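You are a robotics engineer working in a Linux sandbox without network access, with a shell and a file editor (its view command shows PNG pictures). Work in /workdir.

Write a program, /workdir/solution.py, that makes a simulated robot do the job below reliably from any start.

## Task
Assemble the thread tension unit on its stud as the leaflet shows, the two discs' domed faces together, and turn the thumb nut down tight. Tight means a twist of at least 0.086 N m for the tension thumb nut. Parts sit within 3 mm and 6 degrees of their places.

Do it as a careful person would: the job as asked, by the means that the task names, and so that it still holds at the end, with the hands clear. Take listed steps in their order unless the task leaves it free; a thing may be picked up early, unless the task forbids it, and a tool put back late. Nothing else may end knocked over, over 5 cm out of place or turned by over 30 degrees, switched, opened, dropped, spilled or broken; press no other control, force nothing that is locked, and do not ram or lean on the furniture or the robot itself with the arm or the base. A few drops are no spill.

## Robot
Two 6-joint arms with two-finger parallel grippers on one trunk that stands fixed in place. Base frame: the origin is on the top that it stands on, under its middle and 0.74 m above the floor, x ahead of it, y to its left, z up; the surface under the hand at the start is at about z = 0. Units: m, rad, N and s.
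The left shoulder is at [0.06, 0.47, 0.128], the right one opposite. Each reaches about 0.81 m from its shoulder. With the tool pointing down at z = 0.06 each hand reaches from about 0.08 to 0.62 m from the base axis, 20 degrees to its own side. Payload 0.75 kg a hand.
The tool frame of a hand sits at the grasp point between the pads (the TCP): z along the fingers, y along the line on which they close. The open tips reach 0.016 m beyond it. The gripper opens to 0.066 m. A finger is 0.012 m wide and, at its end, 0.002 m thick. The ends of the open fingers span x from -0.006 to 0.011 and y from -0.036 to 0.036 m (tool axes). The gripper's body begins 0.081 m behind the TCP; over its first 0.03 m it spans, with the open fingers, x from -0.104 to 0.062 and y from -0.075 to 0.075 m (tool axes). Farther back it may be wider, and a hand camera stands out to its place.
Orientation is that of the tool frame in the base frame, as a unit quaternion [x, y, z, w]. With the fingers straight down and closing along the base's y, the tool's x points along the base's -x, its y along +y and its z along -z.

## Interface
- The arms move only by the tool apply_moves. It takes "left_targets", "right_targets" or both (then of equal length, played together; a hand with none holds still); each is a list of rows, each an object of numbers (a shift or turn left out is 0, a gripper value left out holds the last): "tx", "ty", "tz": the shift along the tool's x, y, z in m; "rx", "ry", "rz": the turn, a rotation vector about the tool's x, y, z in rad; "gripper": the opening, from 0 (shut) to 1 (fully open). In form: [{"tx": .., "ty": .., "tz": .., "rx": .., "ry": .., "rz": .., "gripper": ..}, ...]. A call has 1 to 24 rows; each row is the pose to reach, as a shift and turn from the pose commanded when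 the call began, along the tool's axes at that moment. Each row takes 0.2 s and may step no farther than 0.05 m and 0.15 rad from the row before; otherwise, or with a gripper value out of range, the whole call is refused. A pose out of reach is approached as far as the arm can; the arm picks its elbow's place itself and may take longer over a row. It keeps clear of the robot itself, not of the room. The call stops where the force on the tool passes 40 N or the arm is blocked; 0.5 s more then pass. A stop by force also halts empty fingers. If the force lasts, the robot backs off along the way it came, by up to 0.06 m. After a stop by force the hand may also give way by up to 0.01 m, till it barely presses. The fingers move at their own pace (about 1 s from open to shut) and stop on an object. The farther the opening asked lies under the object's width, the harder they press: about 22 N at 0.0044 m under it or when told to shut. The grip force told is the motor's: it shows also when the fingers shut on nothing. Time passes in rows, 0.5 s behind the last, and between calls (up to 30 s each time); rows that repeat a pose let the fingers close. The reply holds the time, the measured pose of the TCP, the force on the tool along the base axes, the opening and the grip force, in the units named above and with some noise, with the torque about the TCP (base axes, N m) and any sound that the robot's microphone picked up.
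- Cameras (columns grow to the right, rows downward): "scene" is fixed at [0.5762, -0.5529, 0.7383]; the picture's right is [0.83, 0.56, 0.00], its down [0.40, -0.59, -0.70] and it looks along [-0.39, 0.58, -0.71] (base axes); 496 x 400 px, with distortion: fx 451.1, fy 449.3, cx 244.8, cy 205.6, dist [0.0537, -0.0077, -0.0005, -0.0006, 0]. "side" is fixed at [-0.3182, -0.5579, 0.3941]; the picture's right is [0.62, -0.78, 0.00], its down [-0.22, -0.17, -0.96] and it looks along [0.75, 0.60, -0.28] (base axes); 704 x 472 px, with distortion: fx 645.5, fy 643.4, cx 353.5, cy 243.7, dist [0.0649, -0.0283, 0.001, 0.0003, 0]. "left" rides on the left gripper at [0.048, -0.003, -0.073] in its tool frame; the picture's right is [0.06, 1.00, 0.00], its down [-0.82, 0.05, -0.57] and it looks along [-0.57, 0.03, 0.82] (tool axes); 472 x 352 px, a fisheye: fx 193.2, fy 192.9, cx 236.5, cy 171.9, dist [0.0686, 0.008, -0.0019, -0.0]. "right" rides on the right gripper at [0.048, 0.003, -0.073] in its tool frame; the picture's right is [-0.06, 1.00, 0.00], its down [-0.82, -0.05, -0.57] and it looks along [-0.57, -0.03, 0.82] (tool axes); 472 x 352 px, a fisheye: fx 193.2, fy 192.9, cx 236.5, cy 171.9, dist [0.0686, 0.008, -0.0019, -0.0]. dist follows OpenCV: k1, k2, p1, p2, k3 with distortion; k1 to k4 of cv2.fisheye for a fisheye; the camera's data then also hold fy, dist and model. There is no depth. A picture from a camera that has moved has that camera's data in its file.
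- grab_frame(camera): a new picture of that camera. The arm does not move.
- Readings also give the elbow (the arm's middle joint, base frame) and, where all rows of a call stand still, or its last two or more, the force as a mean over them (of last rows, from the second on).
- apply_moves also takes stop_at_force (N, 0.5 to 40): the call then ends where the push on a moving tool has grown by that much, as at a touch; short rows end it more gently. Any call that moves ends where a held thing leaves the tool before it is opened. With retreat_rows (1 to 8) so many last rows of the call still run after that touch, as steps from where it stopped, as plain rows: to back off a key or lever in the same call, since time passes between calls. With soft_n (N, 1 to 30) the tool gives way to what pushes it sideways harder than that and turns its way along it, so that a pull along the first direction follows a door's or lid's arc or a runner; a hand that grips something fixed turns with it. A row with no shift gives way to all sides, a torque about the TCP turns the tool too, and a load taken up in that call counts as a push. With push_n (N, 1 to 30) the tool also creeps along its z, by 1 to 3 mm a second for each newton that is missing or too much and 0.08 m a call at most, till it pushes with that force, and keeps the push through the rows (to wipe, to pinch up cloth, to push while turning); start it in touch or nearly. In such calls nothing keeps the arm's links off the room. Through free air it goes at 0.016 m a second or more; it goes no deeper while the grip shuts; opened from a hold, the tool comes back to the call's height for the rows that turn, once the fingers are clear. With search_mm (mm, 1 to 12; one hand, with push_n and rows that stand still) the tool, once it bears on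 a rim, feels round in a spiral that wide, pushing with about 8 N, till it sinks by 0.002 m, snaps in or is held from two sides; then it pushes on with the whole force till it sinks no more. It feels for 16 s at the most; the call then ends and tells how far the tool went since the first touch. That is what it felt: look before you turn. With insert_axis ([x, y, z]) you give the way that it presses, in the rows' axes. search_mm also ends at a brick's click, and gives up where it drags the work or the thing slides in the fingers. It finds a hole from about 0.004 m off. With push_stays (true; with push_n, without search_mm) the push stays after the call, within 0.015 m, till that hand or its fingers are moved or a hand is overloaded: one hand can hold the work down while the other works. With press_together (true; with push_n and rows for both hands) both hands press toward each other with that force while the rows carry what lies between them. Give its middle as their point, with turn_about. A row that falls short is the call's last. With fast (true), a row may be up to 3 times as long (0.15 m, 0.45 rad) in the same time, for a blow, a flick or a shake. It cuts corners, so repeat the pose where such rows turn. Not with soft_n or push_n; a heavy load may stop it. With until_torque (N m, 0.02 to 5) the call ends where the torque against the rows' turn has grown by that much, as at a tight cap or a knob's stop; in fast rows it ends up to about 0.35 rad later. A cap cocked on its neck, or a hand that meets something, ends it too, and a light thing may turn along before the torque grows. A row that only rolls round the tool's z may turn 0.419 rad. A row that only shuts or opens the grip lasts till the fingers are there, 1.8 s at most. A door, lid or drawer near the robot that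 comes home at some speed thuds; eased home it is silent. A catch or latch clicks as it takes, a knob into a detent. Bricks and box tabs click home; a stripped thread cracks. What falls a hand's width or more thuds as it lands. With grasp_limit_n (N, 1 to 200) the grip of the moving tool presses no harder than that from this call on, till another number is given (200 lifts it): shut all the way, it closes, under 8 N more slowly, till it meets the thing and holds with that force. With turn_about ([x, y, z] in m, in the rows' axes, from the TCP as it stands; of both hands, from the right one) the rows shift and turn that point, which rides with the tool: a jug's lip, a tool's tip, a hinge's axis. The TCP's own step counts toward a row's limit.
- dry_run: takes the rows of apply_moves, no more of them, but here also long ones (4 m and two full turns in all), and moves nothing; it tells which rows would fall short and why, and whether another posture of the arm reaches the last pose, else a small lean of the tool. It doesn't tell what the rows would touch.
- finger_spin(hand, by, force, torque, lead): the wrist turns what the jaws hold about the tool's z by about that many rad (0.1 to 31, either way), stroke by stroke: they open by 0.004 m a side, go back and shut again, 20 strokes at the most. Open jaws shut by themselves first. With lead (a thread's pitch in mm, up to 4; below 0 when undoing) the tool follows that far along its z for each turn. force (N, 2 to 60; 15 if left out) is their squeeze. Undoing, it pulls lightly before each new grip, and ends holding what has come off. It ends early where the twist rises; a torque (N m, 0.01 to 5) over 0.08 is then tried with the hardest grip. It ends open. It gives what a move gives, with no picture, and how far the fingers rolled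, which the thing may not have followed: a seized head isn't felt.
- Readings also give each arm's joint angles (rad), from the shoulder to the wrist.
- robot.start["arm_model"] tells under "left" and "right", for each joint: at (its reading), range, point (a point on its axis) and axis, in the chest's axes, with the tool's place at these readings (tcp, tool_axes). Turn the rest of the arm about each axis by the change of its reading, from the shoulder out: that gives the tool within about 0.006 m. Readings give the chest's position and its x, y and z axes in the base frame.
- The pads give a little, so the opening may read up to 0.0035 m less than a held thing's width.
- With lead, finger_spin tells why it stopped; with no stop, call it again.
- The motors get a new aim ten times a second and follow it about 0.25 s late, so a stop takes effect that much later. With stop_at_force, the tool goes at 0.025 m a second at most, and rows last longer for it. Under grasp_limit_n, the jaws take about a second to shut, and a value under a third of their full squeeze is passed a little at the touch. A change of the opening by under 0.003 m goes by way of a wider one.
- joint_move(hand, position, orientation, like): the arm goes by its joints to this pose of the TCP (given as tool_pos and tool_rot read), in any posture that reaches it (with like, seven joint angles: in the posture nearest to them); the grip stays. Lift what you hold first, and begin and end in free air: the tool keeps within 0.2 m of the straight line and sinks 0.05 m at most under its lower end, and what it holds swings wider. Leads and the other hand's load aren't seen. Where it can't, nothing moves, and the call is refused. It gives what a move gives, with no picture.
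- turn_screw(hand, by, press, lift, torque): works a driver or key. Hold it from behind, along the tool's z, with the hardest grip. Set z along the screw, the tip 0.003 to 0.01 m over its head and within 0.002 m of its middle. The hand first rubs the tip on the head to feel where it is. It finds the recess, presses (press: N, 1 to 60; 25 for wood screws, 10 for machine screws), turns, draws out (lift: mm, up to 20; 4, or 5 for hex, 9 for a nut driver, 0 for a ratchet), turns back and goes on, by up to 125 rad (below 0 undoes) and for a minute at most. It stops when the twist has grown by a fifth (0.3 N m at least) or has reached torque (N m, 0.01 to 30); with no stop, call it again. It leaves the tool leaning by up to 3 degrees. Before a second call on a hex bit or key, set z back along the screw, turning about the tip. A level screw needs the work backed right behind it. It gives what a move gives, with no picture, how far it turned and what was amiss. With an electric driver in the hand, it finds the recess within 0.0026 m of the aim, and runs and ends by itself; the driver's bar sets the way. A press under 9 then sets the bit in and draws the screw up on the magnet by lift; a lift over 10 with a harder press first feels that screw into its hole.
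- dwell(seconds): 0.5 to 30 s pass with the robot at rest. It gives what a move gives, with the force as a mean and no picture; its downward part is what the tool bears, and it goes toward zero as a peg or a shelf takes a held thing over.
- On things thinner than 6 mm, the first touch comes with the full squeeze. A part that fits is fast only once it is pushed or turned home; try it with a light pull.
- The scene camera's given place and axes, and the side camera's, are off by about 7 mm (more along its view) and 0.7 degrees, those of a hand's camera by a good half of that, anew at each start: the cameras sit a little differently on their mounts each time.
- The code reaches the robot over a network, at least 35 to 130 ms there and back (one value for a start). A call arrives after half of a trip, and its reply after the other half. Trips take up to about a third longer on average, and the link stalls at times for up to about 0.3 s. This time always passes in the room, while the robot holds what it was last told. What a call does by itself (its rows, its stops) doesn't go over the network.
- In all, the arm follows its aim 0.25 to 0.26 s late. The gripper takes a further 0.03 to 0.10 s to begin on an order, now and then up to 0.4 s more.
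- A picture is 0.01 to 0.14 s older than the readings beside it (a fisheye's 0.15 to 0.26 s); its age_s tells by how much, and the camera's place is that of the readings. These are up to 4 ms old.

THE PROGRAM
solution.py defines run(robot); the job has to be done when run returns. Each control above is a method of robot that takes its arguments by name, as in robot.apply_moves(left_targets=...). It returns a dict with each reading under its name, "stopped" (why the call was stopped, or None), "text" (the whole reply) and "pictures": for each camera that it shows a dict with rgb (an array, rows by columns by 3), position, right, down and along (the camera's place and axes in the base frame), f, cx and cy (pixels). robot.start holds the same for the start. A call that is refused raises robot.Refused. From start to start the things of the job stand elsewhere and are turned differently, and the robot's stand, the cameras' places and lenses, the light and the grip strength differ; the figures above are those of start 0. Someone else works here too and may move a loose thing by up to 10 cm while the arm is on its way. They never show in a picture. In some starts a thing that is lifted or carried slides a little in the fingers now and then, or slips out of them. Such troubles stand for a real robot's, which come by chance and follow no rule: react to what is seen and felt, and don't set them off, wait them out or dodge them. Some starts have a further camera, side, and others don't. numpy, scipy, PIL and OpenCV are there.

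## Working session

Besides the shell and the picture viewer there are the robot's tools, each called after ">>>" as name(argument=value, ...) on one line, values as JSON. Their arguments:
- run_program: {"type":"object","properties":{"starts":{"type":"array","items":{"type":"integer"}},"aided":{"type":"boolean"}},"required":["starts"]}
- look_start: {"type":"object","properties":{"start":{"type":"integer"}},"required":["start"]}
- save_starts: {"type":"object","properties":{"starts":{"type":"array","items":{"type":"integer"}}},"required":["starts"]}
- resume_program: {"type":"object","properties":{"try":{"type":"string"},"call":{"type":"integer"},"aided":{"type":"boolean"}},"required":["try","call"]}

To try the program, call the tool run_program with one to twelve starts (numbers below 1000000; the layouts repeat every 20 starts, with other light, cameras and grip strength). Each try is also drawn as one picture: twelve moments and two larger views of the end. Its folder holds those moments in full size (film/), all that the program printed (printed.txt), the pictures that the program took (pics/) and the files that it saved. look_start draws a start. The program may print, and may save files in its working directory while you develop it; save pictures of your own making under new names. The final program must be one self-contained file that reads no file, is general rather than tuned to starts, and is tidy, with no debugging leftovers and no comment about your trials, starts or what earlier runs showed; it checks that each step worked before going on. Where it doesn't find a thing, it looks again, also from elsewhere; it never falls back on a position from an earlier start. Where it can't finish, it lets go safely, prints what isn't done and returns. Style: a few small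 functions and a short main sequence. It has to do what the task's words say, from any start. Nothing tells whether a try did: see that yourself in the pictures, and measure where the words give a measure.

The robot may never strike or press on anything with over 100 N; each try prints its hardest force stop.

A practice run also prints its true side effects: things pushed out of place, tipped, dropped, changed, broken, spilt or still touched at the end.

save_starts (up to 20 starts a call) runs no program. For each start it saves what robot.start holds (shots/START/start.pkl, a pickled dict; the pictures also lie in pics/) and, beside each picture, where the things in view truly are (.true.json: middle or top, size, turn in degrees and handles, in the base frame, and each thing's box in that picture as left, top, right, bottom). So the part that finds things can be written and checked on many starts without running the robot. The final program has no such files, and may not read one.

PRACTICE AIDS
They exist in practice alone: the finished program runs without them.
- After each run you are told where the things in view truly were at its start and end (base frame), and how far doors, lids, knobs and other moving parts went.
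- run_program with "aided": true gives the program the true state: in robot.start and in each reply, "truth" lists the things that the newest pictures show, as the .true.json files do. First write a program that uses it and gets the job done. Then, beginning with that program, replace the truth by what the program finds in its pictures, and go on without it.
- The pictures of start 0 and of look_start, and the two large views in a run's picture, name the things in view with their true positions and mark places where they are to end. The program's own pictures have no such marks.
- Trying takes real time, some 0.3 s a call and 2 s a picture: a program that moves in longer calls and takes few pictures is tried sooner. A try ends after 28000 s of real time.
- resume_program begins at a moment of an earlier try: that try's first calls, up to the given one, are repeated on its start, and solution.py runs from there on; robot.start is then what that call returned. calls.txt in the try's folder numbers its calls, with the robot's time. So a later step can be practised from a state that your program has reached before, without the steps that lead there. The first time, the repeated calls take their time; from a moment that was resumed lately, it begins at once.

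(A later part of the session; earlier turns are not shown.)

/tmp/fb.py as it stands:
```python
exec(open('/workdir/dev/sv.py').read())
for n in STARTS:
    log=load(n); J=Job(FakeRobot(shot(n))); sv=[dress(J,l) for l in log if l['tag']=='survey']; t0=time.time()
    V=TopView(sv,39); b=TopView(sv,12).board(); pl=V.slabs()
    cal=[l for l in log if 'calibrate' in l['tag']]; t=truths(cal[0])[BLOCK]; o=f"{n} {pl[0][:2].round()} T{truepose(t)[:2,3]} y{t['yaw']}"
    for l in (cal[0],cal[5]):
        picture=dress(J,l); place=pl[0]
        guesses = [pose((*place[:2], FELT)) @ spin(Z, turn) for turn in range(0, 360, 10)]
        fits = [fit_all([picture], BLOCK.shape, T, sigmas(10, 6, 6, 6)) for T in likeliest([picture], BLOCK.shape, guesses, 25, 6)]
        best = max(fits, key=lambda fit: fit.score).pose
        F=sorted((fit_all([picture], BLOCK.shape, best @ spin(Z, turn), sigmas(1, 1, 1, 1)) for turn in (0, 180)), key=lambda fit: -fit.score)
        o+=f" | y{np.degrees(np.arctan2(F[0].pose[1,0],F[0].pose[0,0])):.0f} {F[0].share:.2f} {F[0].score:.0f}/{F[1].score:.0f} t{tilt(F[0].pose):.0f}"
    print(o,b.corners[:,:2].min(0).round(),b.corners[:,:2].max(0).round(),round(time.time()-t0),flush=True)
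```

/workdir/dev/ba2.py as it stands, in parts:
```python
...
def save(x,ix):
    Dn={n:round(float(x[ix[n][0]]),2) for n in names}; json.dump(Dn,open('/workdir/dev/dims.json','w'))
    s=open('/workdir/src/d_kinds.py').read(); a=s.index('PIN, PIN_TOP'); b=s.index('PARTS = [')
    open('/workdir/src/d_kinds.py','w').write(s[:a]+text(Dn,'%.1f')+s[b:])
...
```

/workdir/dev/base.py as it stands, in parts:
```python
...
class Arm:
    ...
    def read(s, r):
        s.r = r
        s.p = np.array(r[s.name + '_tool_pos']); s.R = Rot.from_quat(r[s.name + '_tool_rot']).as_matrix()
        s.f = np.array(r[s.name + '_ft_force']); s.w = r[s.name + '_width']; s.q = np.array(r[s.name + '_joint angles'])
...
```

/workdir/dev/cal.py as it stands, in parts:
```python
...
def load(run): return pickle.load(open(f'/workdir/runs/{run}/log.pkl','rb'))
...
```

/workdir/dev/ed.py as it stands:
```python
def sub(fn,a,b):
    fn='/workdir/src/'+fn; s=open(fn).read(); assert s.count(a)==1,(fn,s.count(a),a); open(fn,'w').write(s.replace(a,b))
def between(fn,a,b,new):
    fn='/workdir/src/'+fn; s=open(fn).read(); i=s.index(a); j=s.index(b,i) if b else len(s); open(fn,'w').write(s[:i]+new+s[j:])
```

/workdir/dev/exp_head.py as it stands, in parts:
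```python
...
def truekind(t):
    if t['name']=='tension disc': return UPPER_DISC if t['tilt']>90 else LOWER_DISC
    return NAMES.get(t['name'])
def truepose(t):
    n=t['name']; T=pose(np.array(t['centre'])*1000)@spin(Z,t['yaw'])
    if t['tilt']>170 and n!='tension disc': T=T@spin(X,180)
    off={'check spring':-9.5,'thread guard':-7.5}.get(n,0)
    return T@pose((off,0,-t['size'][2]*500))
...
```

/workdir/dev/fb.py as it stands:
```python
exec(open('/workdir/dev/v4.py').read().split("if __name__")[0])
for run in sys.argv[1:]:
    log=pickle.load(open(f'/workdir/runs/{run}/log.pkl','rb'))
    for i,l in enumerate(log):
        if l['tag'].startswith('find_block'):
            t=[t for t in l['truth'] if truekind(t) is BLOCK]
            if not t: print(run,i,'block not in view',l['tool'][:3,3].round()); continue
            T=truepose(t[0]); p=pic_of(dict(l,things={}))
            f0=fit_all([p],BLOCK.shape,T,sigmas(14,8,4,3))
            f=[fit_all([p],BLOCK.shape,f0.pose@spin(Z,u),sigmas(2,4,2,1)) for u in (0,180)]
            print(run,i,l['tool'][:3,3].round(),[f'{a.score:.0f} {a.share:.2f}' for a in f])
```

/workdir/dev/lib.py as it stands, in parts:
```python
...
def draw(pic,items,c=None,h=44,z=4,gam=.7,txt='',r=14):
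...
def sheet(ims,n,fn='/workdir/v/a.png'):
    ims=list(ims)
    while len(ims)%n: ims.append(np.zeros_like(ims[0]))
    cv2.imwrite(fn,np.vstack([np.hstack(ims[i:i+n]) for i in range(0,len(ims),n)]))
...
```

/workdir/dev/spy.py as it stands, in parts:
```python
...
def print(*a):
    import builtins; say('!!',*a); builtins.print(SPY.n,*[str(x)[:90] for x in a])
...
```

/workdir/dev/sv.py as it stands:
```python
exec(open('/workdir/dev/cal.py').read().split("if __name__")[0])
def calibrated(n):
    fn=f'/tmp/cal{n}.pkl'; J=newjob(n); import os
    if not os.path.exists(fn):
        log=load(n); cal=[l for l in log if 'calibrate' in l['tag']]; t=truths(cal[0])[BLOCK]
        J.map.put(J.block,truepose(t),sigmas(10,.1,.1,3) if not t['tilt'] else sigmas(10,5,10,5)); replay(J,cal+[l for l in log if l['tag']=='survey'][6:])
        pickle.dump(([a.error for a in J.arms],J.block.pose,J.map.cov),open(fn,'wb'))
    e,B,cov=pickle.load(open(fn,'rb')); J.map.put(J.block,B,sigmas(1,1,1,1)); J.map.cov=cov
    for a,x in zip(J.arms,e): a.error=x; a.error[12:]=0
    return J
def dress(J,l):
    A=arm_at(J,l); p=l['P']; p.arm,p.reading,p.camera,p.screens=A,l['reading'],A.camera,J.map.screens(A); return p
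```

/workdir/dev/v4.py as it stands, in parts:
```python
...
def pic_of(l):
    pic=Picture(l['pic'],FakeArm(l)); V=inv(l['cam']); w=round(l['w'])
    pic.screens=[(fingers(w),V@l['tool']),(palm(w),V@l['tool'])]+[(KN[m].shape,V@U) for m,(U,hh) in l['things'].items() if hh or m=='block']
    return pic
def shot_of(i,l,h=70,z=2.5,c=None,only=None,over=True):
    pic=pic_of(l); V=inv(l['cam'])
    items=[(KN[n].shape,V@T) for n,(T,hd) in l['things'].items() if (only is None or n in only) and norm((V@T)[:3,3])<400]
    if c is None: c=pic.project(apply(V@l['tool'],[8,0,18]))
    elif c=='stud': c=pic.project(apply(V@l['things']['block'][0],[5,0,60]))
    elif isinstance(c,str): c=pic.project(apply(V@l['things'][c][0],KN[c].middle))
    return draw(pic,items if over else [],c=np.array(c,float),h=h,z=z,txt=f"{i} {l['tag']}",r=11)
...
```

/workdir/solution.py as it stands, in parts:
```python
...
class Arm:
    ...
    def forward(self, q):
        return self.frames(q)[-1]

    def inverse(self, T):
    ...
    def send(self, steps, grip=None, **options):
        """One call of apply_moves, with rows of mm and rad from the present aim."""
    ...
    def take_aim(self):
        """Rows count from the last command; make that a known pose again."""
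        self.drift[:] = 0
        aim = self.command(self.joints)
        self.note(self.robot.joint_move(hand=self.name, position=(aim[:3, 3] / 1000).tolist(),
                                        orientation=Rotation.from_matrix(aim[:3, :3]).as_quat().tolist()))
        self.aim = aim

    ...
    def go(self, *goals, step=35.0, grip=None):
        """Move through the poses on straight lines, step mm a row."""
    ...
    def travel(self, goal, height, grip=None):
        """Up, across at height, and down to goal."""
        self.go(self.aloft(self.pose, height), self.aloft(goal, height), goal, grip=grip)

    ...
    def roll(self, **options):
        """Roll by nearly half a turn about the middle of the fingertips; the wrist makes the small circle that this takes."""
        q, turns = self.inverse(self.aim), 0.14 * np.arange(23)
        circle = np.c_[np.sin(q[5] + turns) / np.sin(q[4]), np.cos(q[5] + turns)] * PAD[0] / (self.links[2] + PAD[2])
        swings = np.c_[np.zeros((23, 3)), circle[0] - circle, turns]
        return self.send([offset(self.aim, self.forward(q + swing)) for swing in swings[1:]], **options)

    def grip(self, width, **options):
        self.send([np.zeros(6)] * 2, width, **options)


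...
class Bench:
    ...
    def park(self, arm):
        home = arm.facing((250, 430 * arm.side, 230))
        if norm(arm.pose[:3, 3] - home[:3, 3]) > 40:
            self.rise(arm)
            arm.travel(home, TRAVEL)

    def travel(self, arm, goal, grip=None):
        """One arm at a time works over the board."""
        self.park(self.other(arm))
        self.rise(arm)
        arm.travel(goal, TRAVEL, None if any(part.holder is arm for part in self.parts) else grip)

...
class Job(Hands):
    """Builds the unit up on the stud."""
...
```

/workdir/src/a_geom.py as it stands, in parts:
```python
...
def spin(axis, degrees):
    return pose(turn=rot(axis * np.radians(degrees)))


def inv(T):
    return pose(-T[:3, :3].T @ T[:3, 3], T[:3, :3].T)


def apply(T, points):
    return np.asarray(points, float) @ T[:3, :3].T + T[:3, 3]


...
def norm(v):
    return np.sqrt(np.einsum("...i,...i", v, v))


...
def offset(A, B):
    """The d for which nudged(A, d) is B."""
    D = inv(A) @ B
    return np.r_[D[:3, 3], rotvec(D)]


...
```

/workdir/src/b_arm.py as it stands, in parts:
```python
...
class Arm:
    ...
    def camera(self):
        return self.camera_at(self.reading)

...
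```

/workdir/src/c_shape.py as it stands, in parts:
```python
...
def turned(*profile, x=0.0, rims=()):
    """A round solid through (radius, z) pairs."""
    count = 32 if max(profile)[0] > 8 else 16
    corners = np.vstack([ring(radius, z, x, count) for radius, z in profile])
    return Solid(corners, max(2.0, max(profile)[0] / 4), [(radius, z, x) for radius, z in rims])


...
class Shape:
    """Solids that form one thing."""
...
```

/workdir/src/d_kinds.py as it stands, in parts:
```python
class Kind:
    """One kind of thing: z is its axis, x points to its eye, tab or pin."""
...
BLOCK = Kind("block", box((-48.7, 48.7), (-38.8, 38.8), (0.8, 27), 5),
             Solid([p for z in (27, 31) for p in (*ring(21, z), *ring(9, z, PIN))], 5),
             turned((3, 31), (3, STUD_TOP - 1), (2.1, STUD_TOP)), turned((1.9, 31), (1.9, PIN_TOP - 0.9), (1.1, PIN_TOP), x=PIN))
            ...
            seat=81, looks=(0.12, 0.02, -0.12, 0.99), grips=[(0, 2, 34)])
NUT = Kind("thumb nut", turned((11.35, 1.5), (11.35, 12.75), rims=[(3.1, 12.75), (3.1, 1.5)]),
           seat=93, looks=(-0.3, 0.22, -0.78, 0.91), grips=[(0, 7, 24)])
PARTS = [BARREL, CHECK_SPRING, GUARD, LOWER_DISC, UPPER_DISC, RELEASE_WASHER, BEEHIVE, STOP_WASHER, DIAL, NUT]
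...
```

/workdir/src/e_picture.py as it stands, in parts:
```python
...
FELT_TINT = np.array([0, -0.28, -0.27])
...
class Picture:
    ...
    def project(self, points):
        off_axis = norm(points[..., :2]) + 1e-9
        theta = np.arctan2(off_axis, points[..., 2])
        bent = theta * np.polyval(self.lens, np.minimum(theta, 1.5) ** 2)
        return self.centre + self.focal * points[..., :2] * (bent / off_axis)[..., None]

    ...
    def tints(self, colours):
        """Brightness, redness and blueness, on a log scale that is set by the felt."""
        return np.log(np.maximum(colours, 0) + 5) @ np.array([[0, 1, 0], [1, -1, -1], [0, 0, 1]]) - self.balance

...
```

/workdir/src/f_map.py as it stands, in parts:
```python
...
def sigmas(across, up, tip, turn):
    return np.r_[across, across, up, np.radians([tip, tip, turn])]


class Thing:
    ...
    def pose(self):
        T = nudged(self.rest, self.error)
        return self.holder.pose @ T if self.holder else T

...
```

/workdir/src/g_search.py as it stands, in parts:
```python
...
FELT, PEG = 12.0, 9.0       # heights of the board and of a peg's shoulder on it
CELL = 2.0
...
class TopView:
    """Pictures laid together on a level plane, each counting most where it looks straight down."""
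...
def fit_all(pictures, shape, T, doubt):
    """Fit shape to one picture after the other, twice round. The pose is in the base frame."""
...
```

```bash
cd /workdir && cat > dev/tv.py <<'E'
exec(open('/workdir/dev/v4.py').read().split("if __name__")[0])
def surveys(run):
    log=pickle.load(open(f'/workdir/runs/{run}/log.pkl','rb'))
    idx=[i for i,l in enumerate(log) if l['tag'].startswith(('survey','overview'))]
    return [[log[i] for i in idx[k:k+14]] for k in range(0,len(idx)-13,14)]
def pics(ls):
    out=[]
    for l in ls:
        p=pic_of(l); out.append(p)
    return out
if __name__=='__main__':
    rows=[]
    for run,k,c in (('026_start200',1,(257,13)),('026_start213',1,(275,76))):
        ls=surveys(run)[k]; P=pics(ls); v=TopView(P,FELT+3)
        i,j=int((c[0]-40)/CELL),int((c[1]+410)/CELL); s=np.s_[i-40:i+40,j-40:j+40]
        t=np.clip(128+np.array([100,300,300])*(v.tints[s]-FELT_TINT),0,255).astype(np.uint8)
        g=lambda a:cv2.cvtColor((np.clip(a,0,1)*255).astype(np.uint8),cv2.COLOR_GRAY2BGR)
        ims=[cv2.resize(a,(320,320),interpolation=cv2.INTER_NEAREST) for a in (t,g(v.odd[s]),g(cv2.GaussianBlur(v.odd.astype(np.float32),(0,0),3)[s]*2))]
        near=sorted(P,key=lambda p:norm(p.camera[:2,3]-c))[:2]
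        ims+=[draw(p,[],c=p.project(apply(inv(p.camera),[*c,15])),h=40,z=4) for p in near]
        rows+=ims
    sheet(rows,5)
E
python3 dev/tv.py
```

```text
(no output)
```

View /workdir/v/a.png

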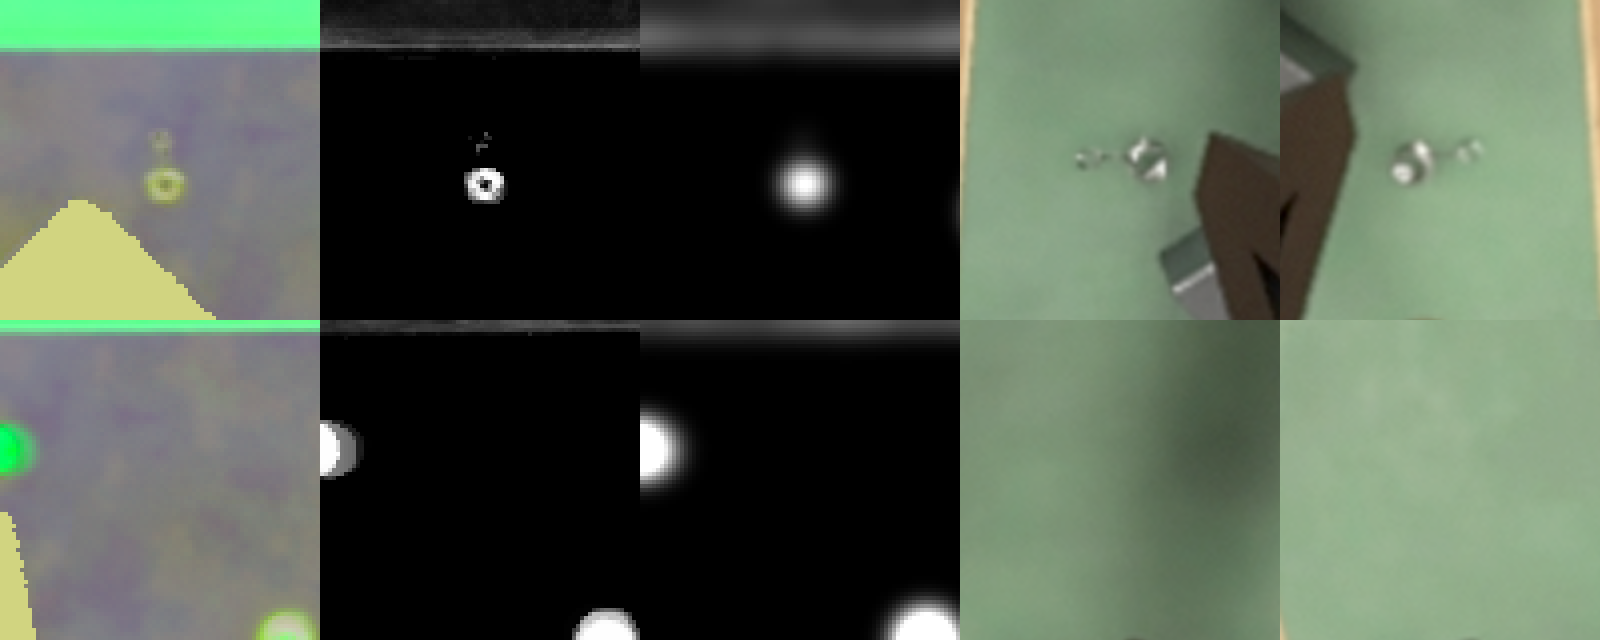

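```bash
cd /workdir && sed -n '/== beehive/,$p' runs/026_start202/trace.txt | head -12 | cut -c1-170; head -5 runs/026_start202/trace.txt | cut -c1-150; python3 - <<'E'
exec(open('/workdir/dev/v4.py').read().split("if __name__")[0])
log=pickle.load(open('runs/026_start202/log.pkl','rb'))
i0=[i for i,l in enumerate(log) if l['tag'].startswith('seat beehive')][0]
ims=[shot_of(i,log[i],60,160/60,over=False,c=pic_of(log[i]).project(apply(inv(log[i]['cam'])@log[i]['things']['block'][0],[0,0,95]))) for i in (i0-1,i0)]
log=pickle.load(open('runs/026_start208/log.pkl','rb'))
for i in (259,260,261,281,282,283,286,287,264,265,291,292,293):
    l=log[i]; T=l['things'].get('thumb nut',log[i+2]['things'].get('thumb nut'))[0]; p=pic_of(l)
    c=p.project(apply(inv(l['cam'])@T,NUT.middle)); h=30 if norm((inv(l['cam'])@T)[:3,3])>100 else 42
    ims.append(draw(p,[],c=c,h=h,z=160/h,txt=str(i)))
sheet([cv2.resize(a,(320,320)) for a in ims],5)
E
```

```text
 795 == beehive spring cpu 665 real 2818
 806   #234 exam [346,-118] beehive spring [345,-117,18] t0 T[356,-118,19] y-92 t0 | beehi 28 0.72; stop  15 0.59;
 808   pick right x0 lean 0 turn 45 tool t0 > #237 w19.5
 820    #238 bring  [3.3,0.1,15.9] sw-0 s68 w19.5 at t1 T[356,-116,42] y-92 t0
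 823   DROPPED at [258,18,170]
 825 !! Trying again: the beehive spring has slipped out of the fingers.
 832   #241 SEAT 2 0.44 best 3 0.45 [1,0,96] y0 t1 Trel[0,-4,97] t50 want 63 T[268,15,64] y-79 t0
 832 !! Trying again: the beehive spring is not on the stud.
 864 survey: 10 spots; block [257,16,12] y-79 t0 T[268,15,64] y-79 t0 cpu 679
 873   #258 exam [256,-298] stop washer [256,-300,22] t0 T[265,-300,23] y-90 t0 | stop  30 0.72; beehi 19 0.66;
 885   #261 exam [275,-12] | thumb 5 0.31; beehi/ 3 0.31;
 899   #264 exam [289,9] | stop / 2 0.29; thumb -1 0.21;
   0 ==  cpu 2 real 1
  62 !! Trying again: the block is not in sight.
 119 survey: 13 spots; block [257,15,12] y-79 t0 T[268,15,64] y-79 t0 cpu 131
 119 == spring barrel cpu 131 real 572
 129   #50 exam [410,146] spring barrel [410,146,20] t0 T[420,147,21] y-115 t0 | sprin 40 0.64; upper 2 0.41;Traceback (most recent call last):
  File "<stdin>", line 4, in <module>
  File "<string>", line 14, in shot_of
ValueError: The truth value of an array with more than one element is ambiguous. Use a.any() or a.all()
```

View /workdir/v/a.png

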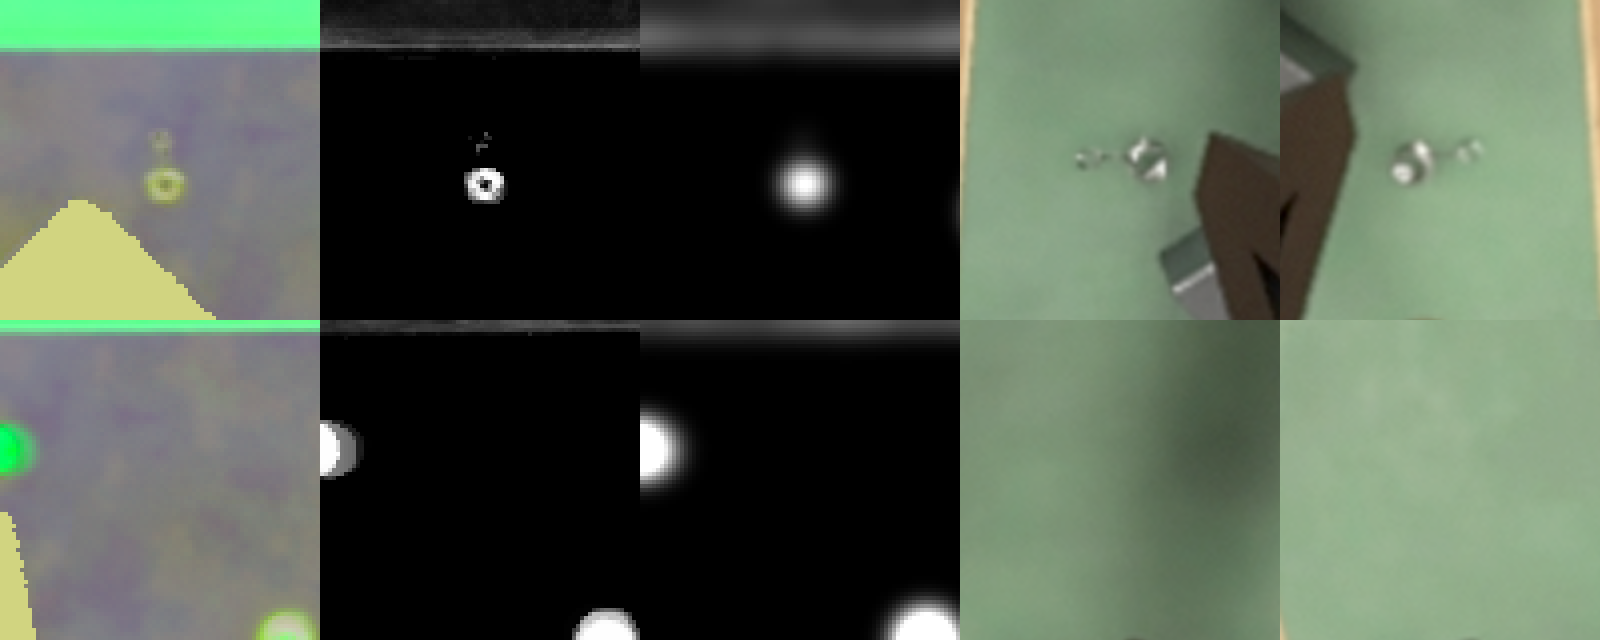

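```bash
cd /workdir && python3 - <<'E'
exec(open('/workdir/dev/v4.py').read().split("if __name__")[0])
log=pickle.load(open('runs/026_start202/log.pkl','rb'))
ims=[draw(pic_of(log[i]),[],h=60,z=160/60,c=pic_of(log[i]).project(apply(inv(log[i]['cam'])@log[i]['things']['block'][0],[0,0,95]))) for i in (240,241)]
log=pickle.load(open('runs/026_start208/log.pkl','rb'))
for i in (259,260,261,281,282,283,286,287,264,265,291,292,293):
    l=log[i]; T=l['things'].get('thumb nut',log[i+2]['things'].get('thumb nut'))[0]; p=pic_of(l)
    c=p.project(apply(inv(l['cam'])@T,NUT.middle)); h=30 if norm((inv(l['cam'])@T)[:3,3])>110 else 42
    ims.append(draw(p,[],c=c,h=h,z=160/h,txt=str(i)))
sheet([cv2.resize(a,(320,320)) for a in ims],5,'/workdir/v/b.png')
E
```

```text
(no output)
```

View /workdir/v/b.png

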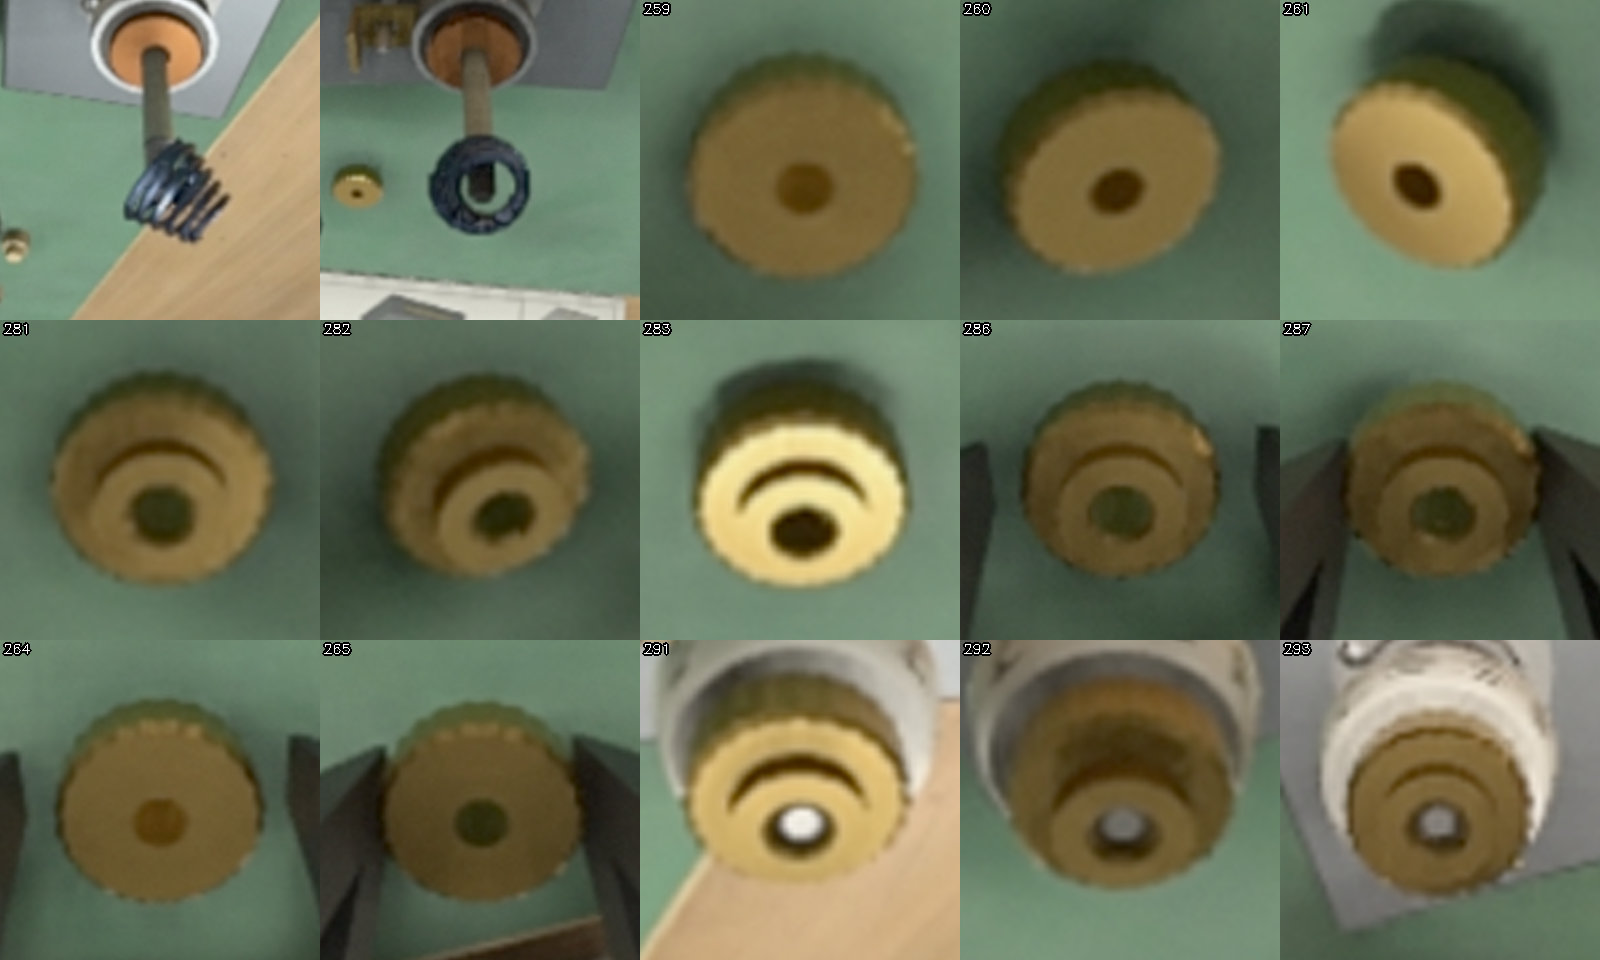

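```bash
cd /workdir && cat > dev/nutfit.py <<'E'
exec(open('/workdir/dev/v4.py').read().split("if __name__")[0])
log=pickle.load(open('runs/026_start208/log.pkl','rb'))
P=[pic_of(dict(log[i],things={})) for i in (281,282,283)]; U=[pic_of(dict(log[i],things={})) for i in (259,260,261)]
T=log[283]['things']['thumb nut'][0]; T=pose((*T[:2,3],25.))@spin(X,180); TU=log[261]['things']['thumb nut'][0]
def mk(r,h,z0,rb): return Shape(turned((11.35,h),(11.35,12.75),rims=[(3.1,12.75)]),turned((r,z0),(r,h),rims=[(rb,z0)]))
for r,h,z0,rb in [(6.5,3,0.2,3.3),(7,3,.2,3.3),(6,3,.2,3.3),(6.5,4,.2,3.3),(7,4,.2,3.3),(6.5,3.5,.2,3.3),(6.8,3.5,.2,3.3),(6.8,3.5,-.4,3.3),(6.8,3.5,.2,3.6),(6.8,2.5,.2,3.3)]:
    s=mk(r,h,z0,rb); f=fit_all(P,s,T,sigmas(3,3,1,1)); u=fit_all(U,s,TU,sigmas(3,3,1,1))
    fw=fit_all(P,s,T@pose((0,0,13))@spin(X,180),sigmas(3,3,1,1)); uw=fit_all(U,s,TU@pose((0,0,13))@spin(X,180),sigmas(3,3,1,1))
    print(r,h,z0,rb,f'inv {f.score:.0f} {f.share:.2f} z{f.pose[2,3]:.1f} (wrong {fw.score:.0f})  up {u.score:.0f} {u.share:.2f} z{u.pose[2,3]:.1f} (wrong {uw.score:.0f})')
u=fit_all(U,NUT.shape,TU,sigmas(3,3,1,1)); print(u.score,u.share,u.pose[2,3])
E
python3 dev/nutfit.py; timeout 400 python3 dev/fb.py 026_start202 | head -14
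```

```text
6.5 3 0.2 3.3 inv 34 0.64 z23.6 (wrong 33)  up 51 0.82 z12.2 (wrong 9)
7 3 0.2 3.3 inv 37 0.65 z23.8 (wrong 33)  up 51 0.82 z12.2 (wrong 8)
6 3 0.2 3.3 inv 23 0.56 z23.7 (wrong 33)  up 51 0.82 z12.2 (wrong 12)
6.5 4 0.2 3.3 inv 13 0.49 z24.4 (wrong 18)  up 40 0.73 z12.3 (wrong 7)
7 4 0.2 3.3 inv 26 0.59 z24.4 (wrong 18)  up 40 0.73 z12.3 (wrong 9)
6.5 3.5 0.2 3.3 inv 27 0.59 z24.1 (wrong 29)  up 49 0.81 z12.3 (wrong 16)
6.8 3.5 0.2 3.3 inv 33 0.63 z24.1 (wrong 29)  up 49 0.81 z12.3 (wrong 14)
6.8 3.5 -0.4 3.3 inv 26 0.59 z23.9 (wrong 29)  up 49 0.81 z12.3 (wrong 15)
6.8 3.5 0.2 3.6 inv 34 0.64 z24.2 (wrong 30)  up 49 0.81 z12.3 (wrong 14)
6.8 2.5 0.2 3.3 inv 35 0.64 z23.2 (wrong 34)  up 47 0.79 z12.1 (wrong 10)
41.328487016700684 0.7363572641342516 12.173184959126758
026_start202 14 [251.  29. 189.] ['136 0.63', '118 0.60']
026_start202 15 [267.  23. 188.] ['166 0.67', '175 0.67']
026_start202 16 [245.  12. 183.] ['140 0.62', '114 0.59']
026_start202 17 [  90. -392.  189.] ['287 0.88', '249 0.82']
026_start202 18 [  84. -376.  188.] ['-22 0.15', '-18 0.18']
026_start202 19 [ 105. -384.  188.] ['-34 0.03', '-34 0.03']
026_start202 20 [ 84. 381. 188.] ['218 0.79', '181 0.72']
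026_start202 21 [ 98. 373. 187.] ['0 0.00', '0 0.00']
026_start202 22 [ 78. 368. 188.] ['202 0.91', '166 0.79']
026_start202 37 [249.  30. 186.] ['169 0.68', '103 0.57']
```

```bash
cd /workdir && python3 - <<'E'
s=open('dev/nutfit.py').read()
s=s.replace("turned((r,z0),(r,h),","turned((r,z0),(r,h-.15),")
i=s.index('for r,h,z0,rb in'); j=s.index(':\n',i)
s=s[:i]+'for r,h,z0,rb in [(7,3,.2,3.3),(7,3,.2,3.6),(7,3,.5,3.5),(7,3,.8,3.5),(6.8,3,.5,3.5),(7.2,3,.5,3.5),(7,3.3,.5,3.5),(7,2.7,.2,3.5),(7,3,-.2,3.5)]'+s[j:]
s+='''
S=mk(7,3,.5,3.5); f=fit_all(P,S,T,sigmas(3,3,1,1))
ims=[draw(p,[(S,inv(p.camera)@f.pose)],h=30,z=160/30) for p in P]
log=pickle.load(open('runs/026_start202/log.pkl','rb'))
for i in (14,15,16,37,38,39,40):
    l=log[i]; p=pic_of(dict(l,things={})); B=truepose([t for t in l['truth'] if truekind(t) is BLOCK][0]); f0=fit_all([p],BLOCK.shape,B,sigmas(14,8,4,3))
    ims.append(draw(p,[(BLOCK.shape,inv(p.camera)@f0.pose)],h=80,z=2,txt=f'{i} {f0.share:.2f} {l["shares"]}',r=10))
sheet([cv2.resize(a,(320,320)) for a in ims],5,'/workdir/v/b.png')
'''
open('dev/nutfit.py','w').write(s)
E
python3 dev/nutfit.py
```

```text
7 3 0.2 3.3 inv 35 0.63 z23.7 (wrong 33)  up 51 0.82 z12.2 (wrong 12)
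7 3 0.2 3.6 inv 35 0.63 z23.8 (wrong 33)  up 51 0.82 z12.2 (wrong 11)
7 3 0.5 3.5 inv 30 0.59 z23.7 (wrong 33)  up 51 0.82 z12.2 (wrong 13)
7 3 0.8 3.5 inv 27 0.58 z23.6 (wrong 33)  up 51 0.82 z12.2 (wrong 2)
6.8 3 0.5 3.5 inv 31 0.60 z23.7 (wrong 33)  up 51 0.82 z12.2 (wrong 14)
7.2 3 0.5 3.5 inv 30 0.60 z23.8 (wrong 33)  up 51 0.82 z12.2 (wrong 12)
7 3.3 0.5 3.5 inv 33 0.62 z24.1 (wrong 32)  up 51 0.82 z12.2 (wrong 12)
7 2.7 0.2 3.5 inv 31 0.60 z23.4 (wrong 34)  up 49 0.81 z12.2 (wrong 12)
7 3 -0.2 3.5 inv 40 0.66 z23.7 (wrong 33)  up 51 0.82 z12.2 (wrong 11)
41.328487016700684 0.7363572641342516 12.173184959126758
```

View /workdir/v/b.png

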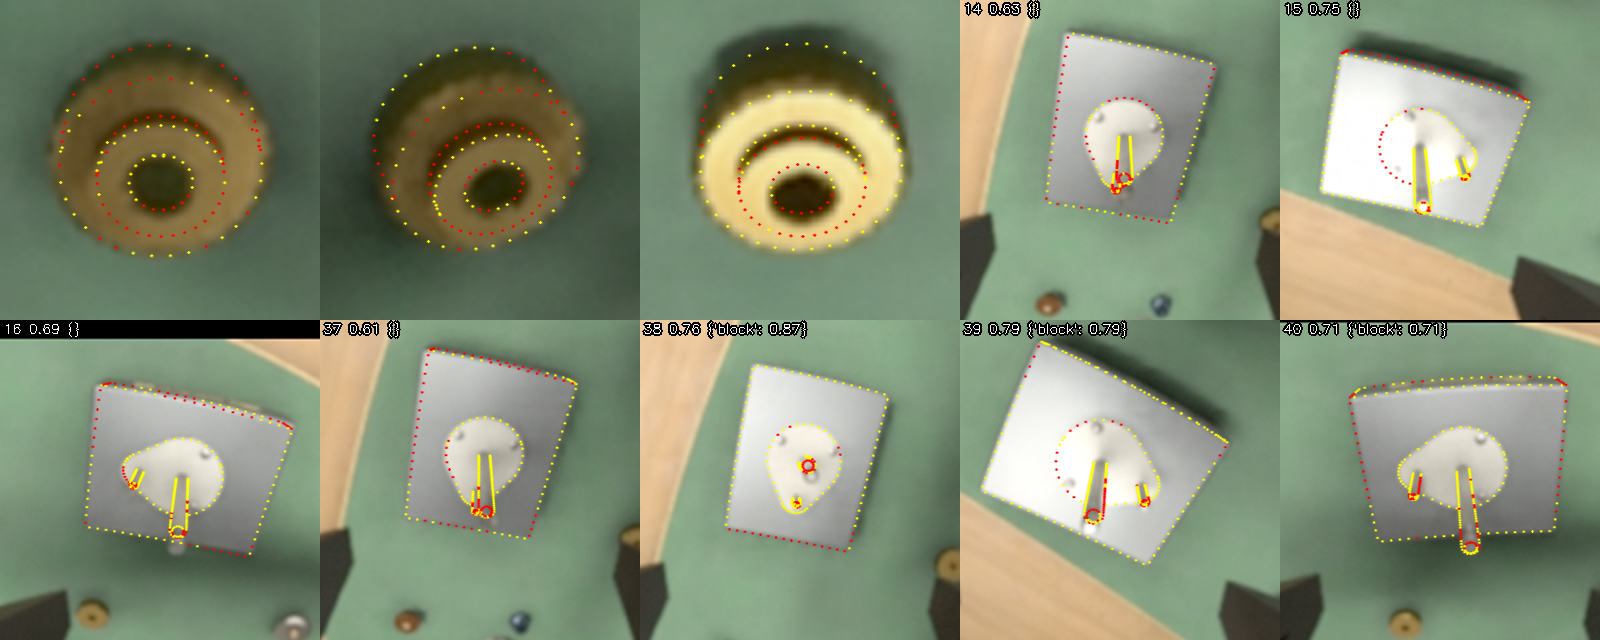

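```bash
cd /workdir && cat > dev/nutfit.py <<'E'
exec(open('/workdir/dev/v4.py').read().split("if __name__")[0])
log=pickle.load(open('runs/026_start208/log.pkl','rb'))
P=[pic_of(dict(log[i],things={})) for i in (281,282,283)]; U=[pic_of(dict(log[i],things={})) for i in (259,260,261)]
H=[pic_of(dict(log[i],things={})) for i in (285,286)]
T=log[283]['things']['thumb nut'][0]; T=pose((*T[:2,3],25.))@spin(X,180); TU=log[261]['things']['thumb nut'][0]
S=[pic_of(dict(log[i],things={})) for i in (291,292)]; TS=log[292]['things']['block'][0]@pose((0,0,106))@spin(X,180)
def mk(R,r,h,z0,rb,top,gap): return Shape(turned((R,h),(R,top),rims=[(3.1,top)]),turned((r,z0),(r,h-gap),rims=[(rb,z0)]))
def ev(x,full=False):
    s=mk(*x); o=[fit_all(p,s,t,sigmas(3,3,1,1)) for p,t in ((P,T),(U,TU),(H,T),(S,TS))]
    if full:
        w=[fit_all(p,s,t@pose((0,0,13))@spin(X,180),sigmas(3,3,1,1)) for p,t in ((P,T),(U,TU),(H,T),(S,TS))]
        print(np.round(x,2),*[f'| {a.score:.0f} {a.share:.2f} z{a.pose[2,3]:.1f} wrong {b.score:.0f}' for a,b in zip(o,w)])
    return sum(a.score for a in o)
x=np.array([11.35,7,3,-.2,3.5,12.75,.15]); best=ev(x,True)
for rnd in range(2):
    for k,st in enumerate([.15,.15,.25,.25,.2,.2]):
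        for sg in (1,-1):
            moved=False
            while True:
                y=x.copy(); y[k]+=sg*st; v=ev(y)
                if v<=best: break
                x,best,moved=y,v,True
            if moved: break
    ev(x,True)
E
timeout 570 python3 dev/nutfit.py
```

```text
[11.35  7.    3.   -0.2   3.5  12.75  0.15] | 40 0.66 z23.7 wrong 33 | 51 0.82 z12.2 wrong 11 | 25 0.57 z25.8 wrong 21 | 29 0.59 z117.2 wrong 32
[11.2   7.15  3.   -0.95  3.9  12.95  0.15] | 49 0.72 z24.1 wrong 31 | 49 0.81 z12.2 wrong 8 | 44 0.69 z25.6 wrong 22 | 46 0.70 z117.2 wrong 32
[11.2   7.45  3.   -1.2   3.9  13.15  0.15] | 55 0.76 z24.0 wrong 31 | 47 0.79 z12.0 wrong 5 | 55 0.76 z24.4 wrong 20 | 56 0.76 z116.8 wrong 31
```

```bash
cd /workdir && cat > dev/nutfit2.py <<'E'
exec(open('/workdir/dev/v4.py').read().split("if __name__")[0])
def mk(R,r,h,z0,rb,top,gap): return Shape(turned((R,h),(R,top),rims=[(3.1,top)]),turned((r,z0),(r,h-gap),rims=[(rb,z0)]))
SH=[NUT.shape,mk(11.25,7.4,4.0,0,3.9,13.9,.15),mk(11.3,7.4,4.0,0,3.9,13.7,.15)]
for run in ('026_start205','026_start206','026_start209','026_start216','026_start218','026_start219','026_start208'):
    log=pickle.load(open(f'runs/{run}/log.pkl','rb')); o=run[-3:]
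    i=[i for i,l in enumerate(log) if l['tag'].startswith('seat thumb')][0]
    j=[j for j,l in enumerate(log) if l['tag'].startswith('close_on') and j<i][-3]
    for sel,ref in (((i-1,i),'stud'),((j,j+1),'felt')):
        P=[pic_of(dict(log[k],things={})) for k in sel]; T=log[i]['things']['block'][0]@pose((0,0,99)) if ref=='stud' else log[j]['things']['thumb nut'][0]
        if run.endswith('208'): T=T@pose((0,0,7 if ref=='stud' else 11))@spin(X,180)
        o+=' ||'
        for s in SH:
            f=fit_all(P,s,T,sigmas(2,2,1,1)); w=fit_all(P,s,f.pose@pose((0,0,14))@spin(X,180),sigmas(2,2,1,1))
            o+=f' {f.score:.0f}/{w.score:.0f} z{offset(log[i]["things"]["block"][0],f.pose)[2]:.1f};'
    print(o)
E
timeout 570 python3 dev/nutfit2.py
```

```text
Traceback (most recent call last):
  File "/workdir/dev/nutfit2.py", line 9, in <module>
    P=[pic_of(dict(log[k],things={})) for k in sel]; T=log[i]['things']['block'][0]@pose((0,0,99)) if ref=='stud' else log[j]['things']['thumb nut'][0]
                                                                                                                       ~~~~~~~~~~~~~~~~^^^^^^^^^^^^^
KeyError: 'thumb nut'
```

```bash
cd /workdir && sed -i "s/and j<i\]\[-3\]/and j<i][-2]/; s/((j,j+1),'felt')/((j-1,j),'felt')/" dev/nutfit2.py && sed -i "s/l\['tag'\].startswith('close_on')/l['tag'].startswith('close_on') and 'thumb nut' in l['things']/" dev/nutfit2.py && timeout 570 python3 dev/nutfit2.py
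```

```text
205 || 37/32 z98.1; 36/-3 z97.1; 40/0 z97.2; || 42/39 z-1.5; 47/6 z-2.3; 50/10 z-2.2;
206 || 30/28 z98.6; 41/2 z97.6; 45/3 z97.7; || 32/30 z0.3; 29/-5 z0.8; 26/-3 z2.3;
209 || 31/28 z98.5; 39/-2 z97.5; 40/-1 z97.6; || 42/39 z-0.9; 52/11 z-1.0; 52/11 z-0.9;
216 || 41/36 z99.3; 52/10 z98.2; 54/11 z98.4; || 44/39 z0.9; 40/7 z0.9; 34/-5 z0.5;
218 || 38/33 z99.2; 35/-2 z98.5; 40/1 z98.7; || 52/47 z-4.4; 53/13 z-4.3; 53/14 z-4.4;
219 || 46/41 z99.4; 49/8 z98.4; 50/9 z98.5; || 51/45 z0.9; 41/9 z0.6; 38/-1 z0.3;
208 || 16/18 z103.3; 55/31 z106.1; 54/32 z106.1; || 29/33 z9.7; 53/30 z13.5; 50/30 z13.2;
```

```bash
cd /workdir && python3 - <<'E'
import sys; sys.path.insert(0,'dev')
from ed import *
sub('d_kinds.py','''NUT = Kind("thumb nut", turned((11.35, 1.5), (11.35, 12.75), rims=[(3.1, 12.75), (3.1, 1.5)]),''','''NUT = Kind("thumb nut", turned((11.3, 4), (11.3, 13.7), rims=[(3.1, 13.7)]), turned((7.4, 0), (7.4, 3.85), rims=[(3.9, 0)]),''')
sub('d_kinds.py','grips=[(0, 7, 24)]','grips=[(0, 8, 24)]')
E
cat > dev/e6.py <<'E'

def run(robot):
    J=Job(robot); A=J.arms[0]; rng=np.random.default_rng(0); out=[]
    base=A.forward(np.array([-1.25,1.0,0.43,0,np.pi-1.43,-1.5]))
    J.park(J.arms[1]); A.travel(base,170)
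    def L(v): return str(np.round(v,1).tolist()).replace(' ','')
    for k in range(14):
        G=pose(rng.uniform(-1,1,3)*[2,2,7])@base; o=f'{k} from {L((A.pose-G)[2,3])}:'
        for t in range(4):
            A.go(G,step=10); o+=f' {L(1000*(A.joints-A.inverse(G))[:3])}{"".join("-0+"[int(round(d))+1] for d in A.drift[:3])} z{(A.pose-G)[2,3]:.1f}'
            if norm((A.pose-G)[:3,3])<1: break
        if k%2: A.go(A.pose); o+=f' relax {(A.pose-G)[2,3]:.1f}'
        if A.aim is None: A.take_aim()
        A.grip(30); o+=f' grip {(A.pose-G)[2,3]:.1f}'
        A.roll(); o+=f' roll {(A.pose-G)[2,3]:.1f}'
        A.grip(54); A.send([np.r_[0, 0, 0, 0, 0, (-1.5 - A.reading[5]) * min(row / 9, 1)] for row in range(1, 13)]); o+=f' back {(A.pose-G)[2,3]:.1f}'
        out.append(o)
    open('trace.txt','w').write('\n'.join(out)+'\n')
E
cat src/[a-y]*.py dev/e6.py > solution.py
```

```text
(no output)
```

>>> run_program(starts=[205,206], aided=true)

```text
start 205: the program ran to its end; ended at 205 s after 108 calls; force stops 0; side effects: none; picture: runs/027_start205/film.png
truly, at the start (base frame, m): tension stud block middle [0.449, 0.012, 0.064], turned -94.0 degrees; spring barrel middle [0.213, 0.188, 0.021], turned -152.0 degrees; check spring middle [0.274, 0.205, 0.025], turned 0.0 degrees; thread guard middle [0.2, 0.322, 0.019], turned -61.0 degrees; tension disc middle [0.355, 0.14, 0.023], turned -90.0 degrees; tension disc middle [0.355, 0.22, 0.023], turned -90.0 degrees; release washer middle [0.265, -0.145, 0.023], turned -90.0 degrees; beehive spring middle [0.165, 0.063, 0.007], turned 130.0 degrees; stop washer middle [0.265, -0.3, 0.023], turned -90.0 degrees; numbered dial middle [0.355, -0.16, 0.018], turned -90.0 degrees; tension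 thumb nut middle [0.436, -0.142, 0.019], turned -86.0 degrees; tension unit board middle [0.35, -0.01, 0.014], turned -90.0 degrees; tension unit leaflet middle [0.609, 0.077, 0.133], turned -90.0 degrees
truly, at the end (base frame, m): tension stud block middle [0.449, 0.012, 0.064], turned -94.0 degrees; spring barrel middle [0.213, 0.188, 0.021], turned -152.0 degrees; check spring middle [0.274, 0.205, 0.025], turned 0.0 degrees; thread guard middle [0.2, 0.322, 0.019], turned -61.0 degrees; tension disc middle [0.355, 0.14, 0.023], turned -90.0 degrees; tension disc middle [0.355, 0.22, 0.023], turned -90.0 degrees; release washer middle [0.265, -0.145, 0.023], turned -90.0 degrees; beehive spring middle [0.165, 0.063, 0.007], turned 130.0 degrees; stop washer middle [0.265, -0.3, 0.023], turned -90.0 degrees; numbered dial middle [0.355, -0.16, 0.018], turned -90.0 degrees; tension thumb nut middle [0.436, -0.142, 0.019], turned -86.0 degrees; tension unit board middle [0.35, -0.01, 0.014], turned -90.0 degrees; blue shorts middle [0.296, -0.545, 0.031]; grey mending basket middle [0.31, -0.544, 0.03], turned -90.0 degrees; folded blue shorts middle [0.07, -0.722, 0.023], turned -90.0 degrees; tension unit leaflet middle [0.609, 0.077, 0.133], turned -90.0 degrees

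start 206: the program ran to its end; ended at 210 s after 110 calls; force stops 0; side effects: none; picture: runs/027_start206/film.png
truly, at the start (base frame, m): tension stud block middle [0.424, -0.005, 0.064], turned -92.0 degrees; spring barrel middle [0.169, -0.157, 0.01], turned -160.0 degrees; check spring middle [0.274, 0.205, 0.025], turned 0.0 degrees; thread guard middle [0.154, 0.086, 0.007], turned 32.0 degrees; tension disc middle [0.355, 0.14, 0.023], turned -90.0 degrees; tension disc middle [0.355, 0.22, 0.023], turned -90.0 degrees; release washer middle [0.265, -0.145, 0.023], turned -90.0 degrees; beehive spring middle [0.266, 0.072, 0.019], turned -137.0 degrees; stop washer middle [0.265, -0.3, 0.023], turned -90.0 degrees; numbered dial middle [0.355, -0.16, 0.018], turned -90.0 degrees; tension thumb nut middle [0.248, -0.058, 0.019], turned -171.0 degrees; tension unit board middle [0.35, -0.01, 0.014], turned -90.0 degrees; tension unit leaflet middle [0.617, 0.013, 0.133], turned -88.0 degrees
truly, at the end (base frame, m): tension stud block middle [0.424, -0.005, 0.064], turned -92.0 degrees; spring barrel middle [0.169, -0.157, 0.01], turned -160.0 degrees; check spring middle [0.274, 0.205, 0.025], turned 0.0 degrees; thread guard middle [0.154, 0.086, 0.007], turned 32.0 degrees; tension disc middle [0.355, 0.14, 0.023], turned -90.0 degrees; tension disc middle [0.355, 0.22, 0.023], turned -90.0 degrees; release washer middle [0.265, -0.145, 0.023], turned -90.0 degrees; beehive spring middle [0.266, 0.072, 0.019], turned -137.0 degrees; stop washer middle [0.265, -0.3, 0.023], turned -90.0 degrees; numbered dial middle [0.355, -0.16, 0.018], turned -90.0 degrees; tension thumb nut middle [0.248, -0.058, 0.019], turned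 -171.0 degrees; tension unit board middle [0.35, -0.01, 0.014], turned -90.0 degrees; blue shorts middle [0.296, -0.545, 0.031]; grey mending basket middle [0.31, -0.544, 0.03], turned -90.0 degrees; tension unit leaflet middle [0.617, 0.013, 0.133], turned -88.0 degrees; folded blue shorts middle [0.07, -0.722, 0.023], turned -90.0 degrees
```

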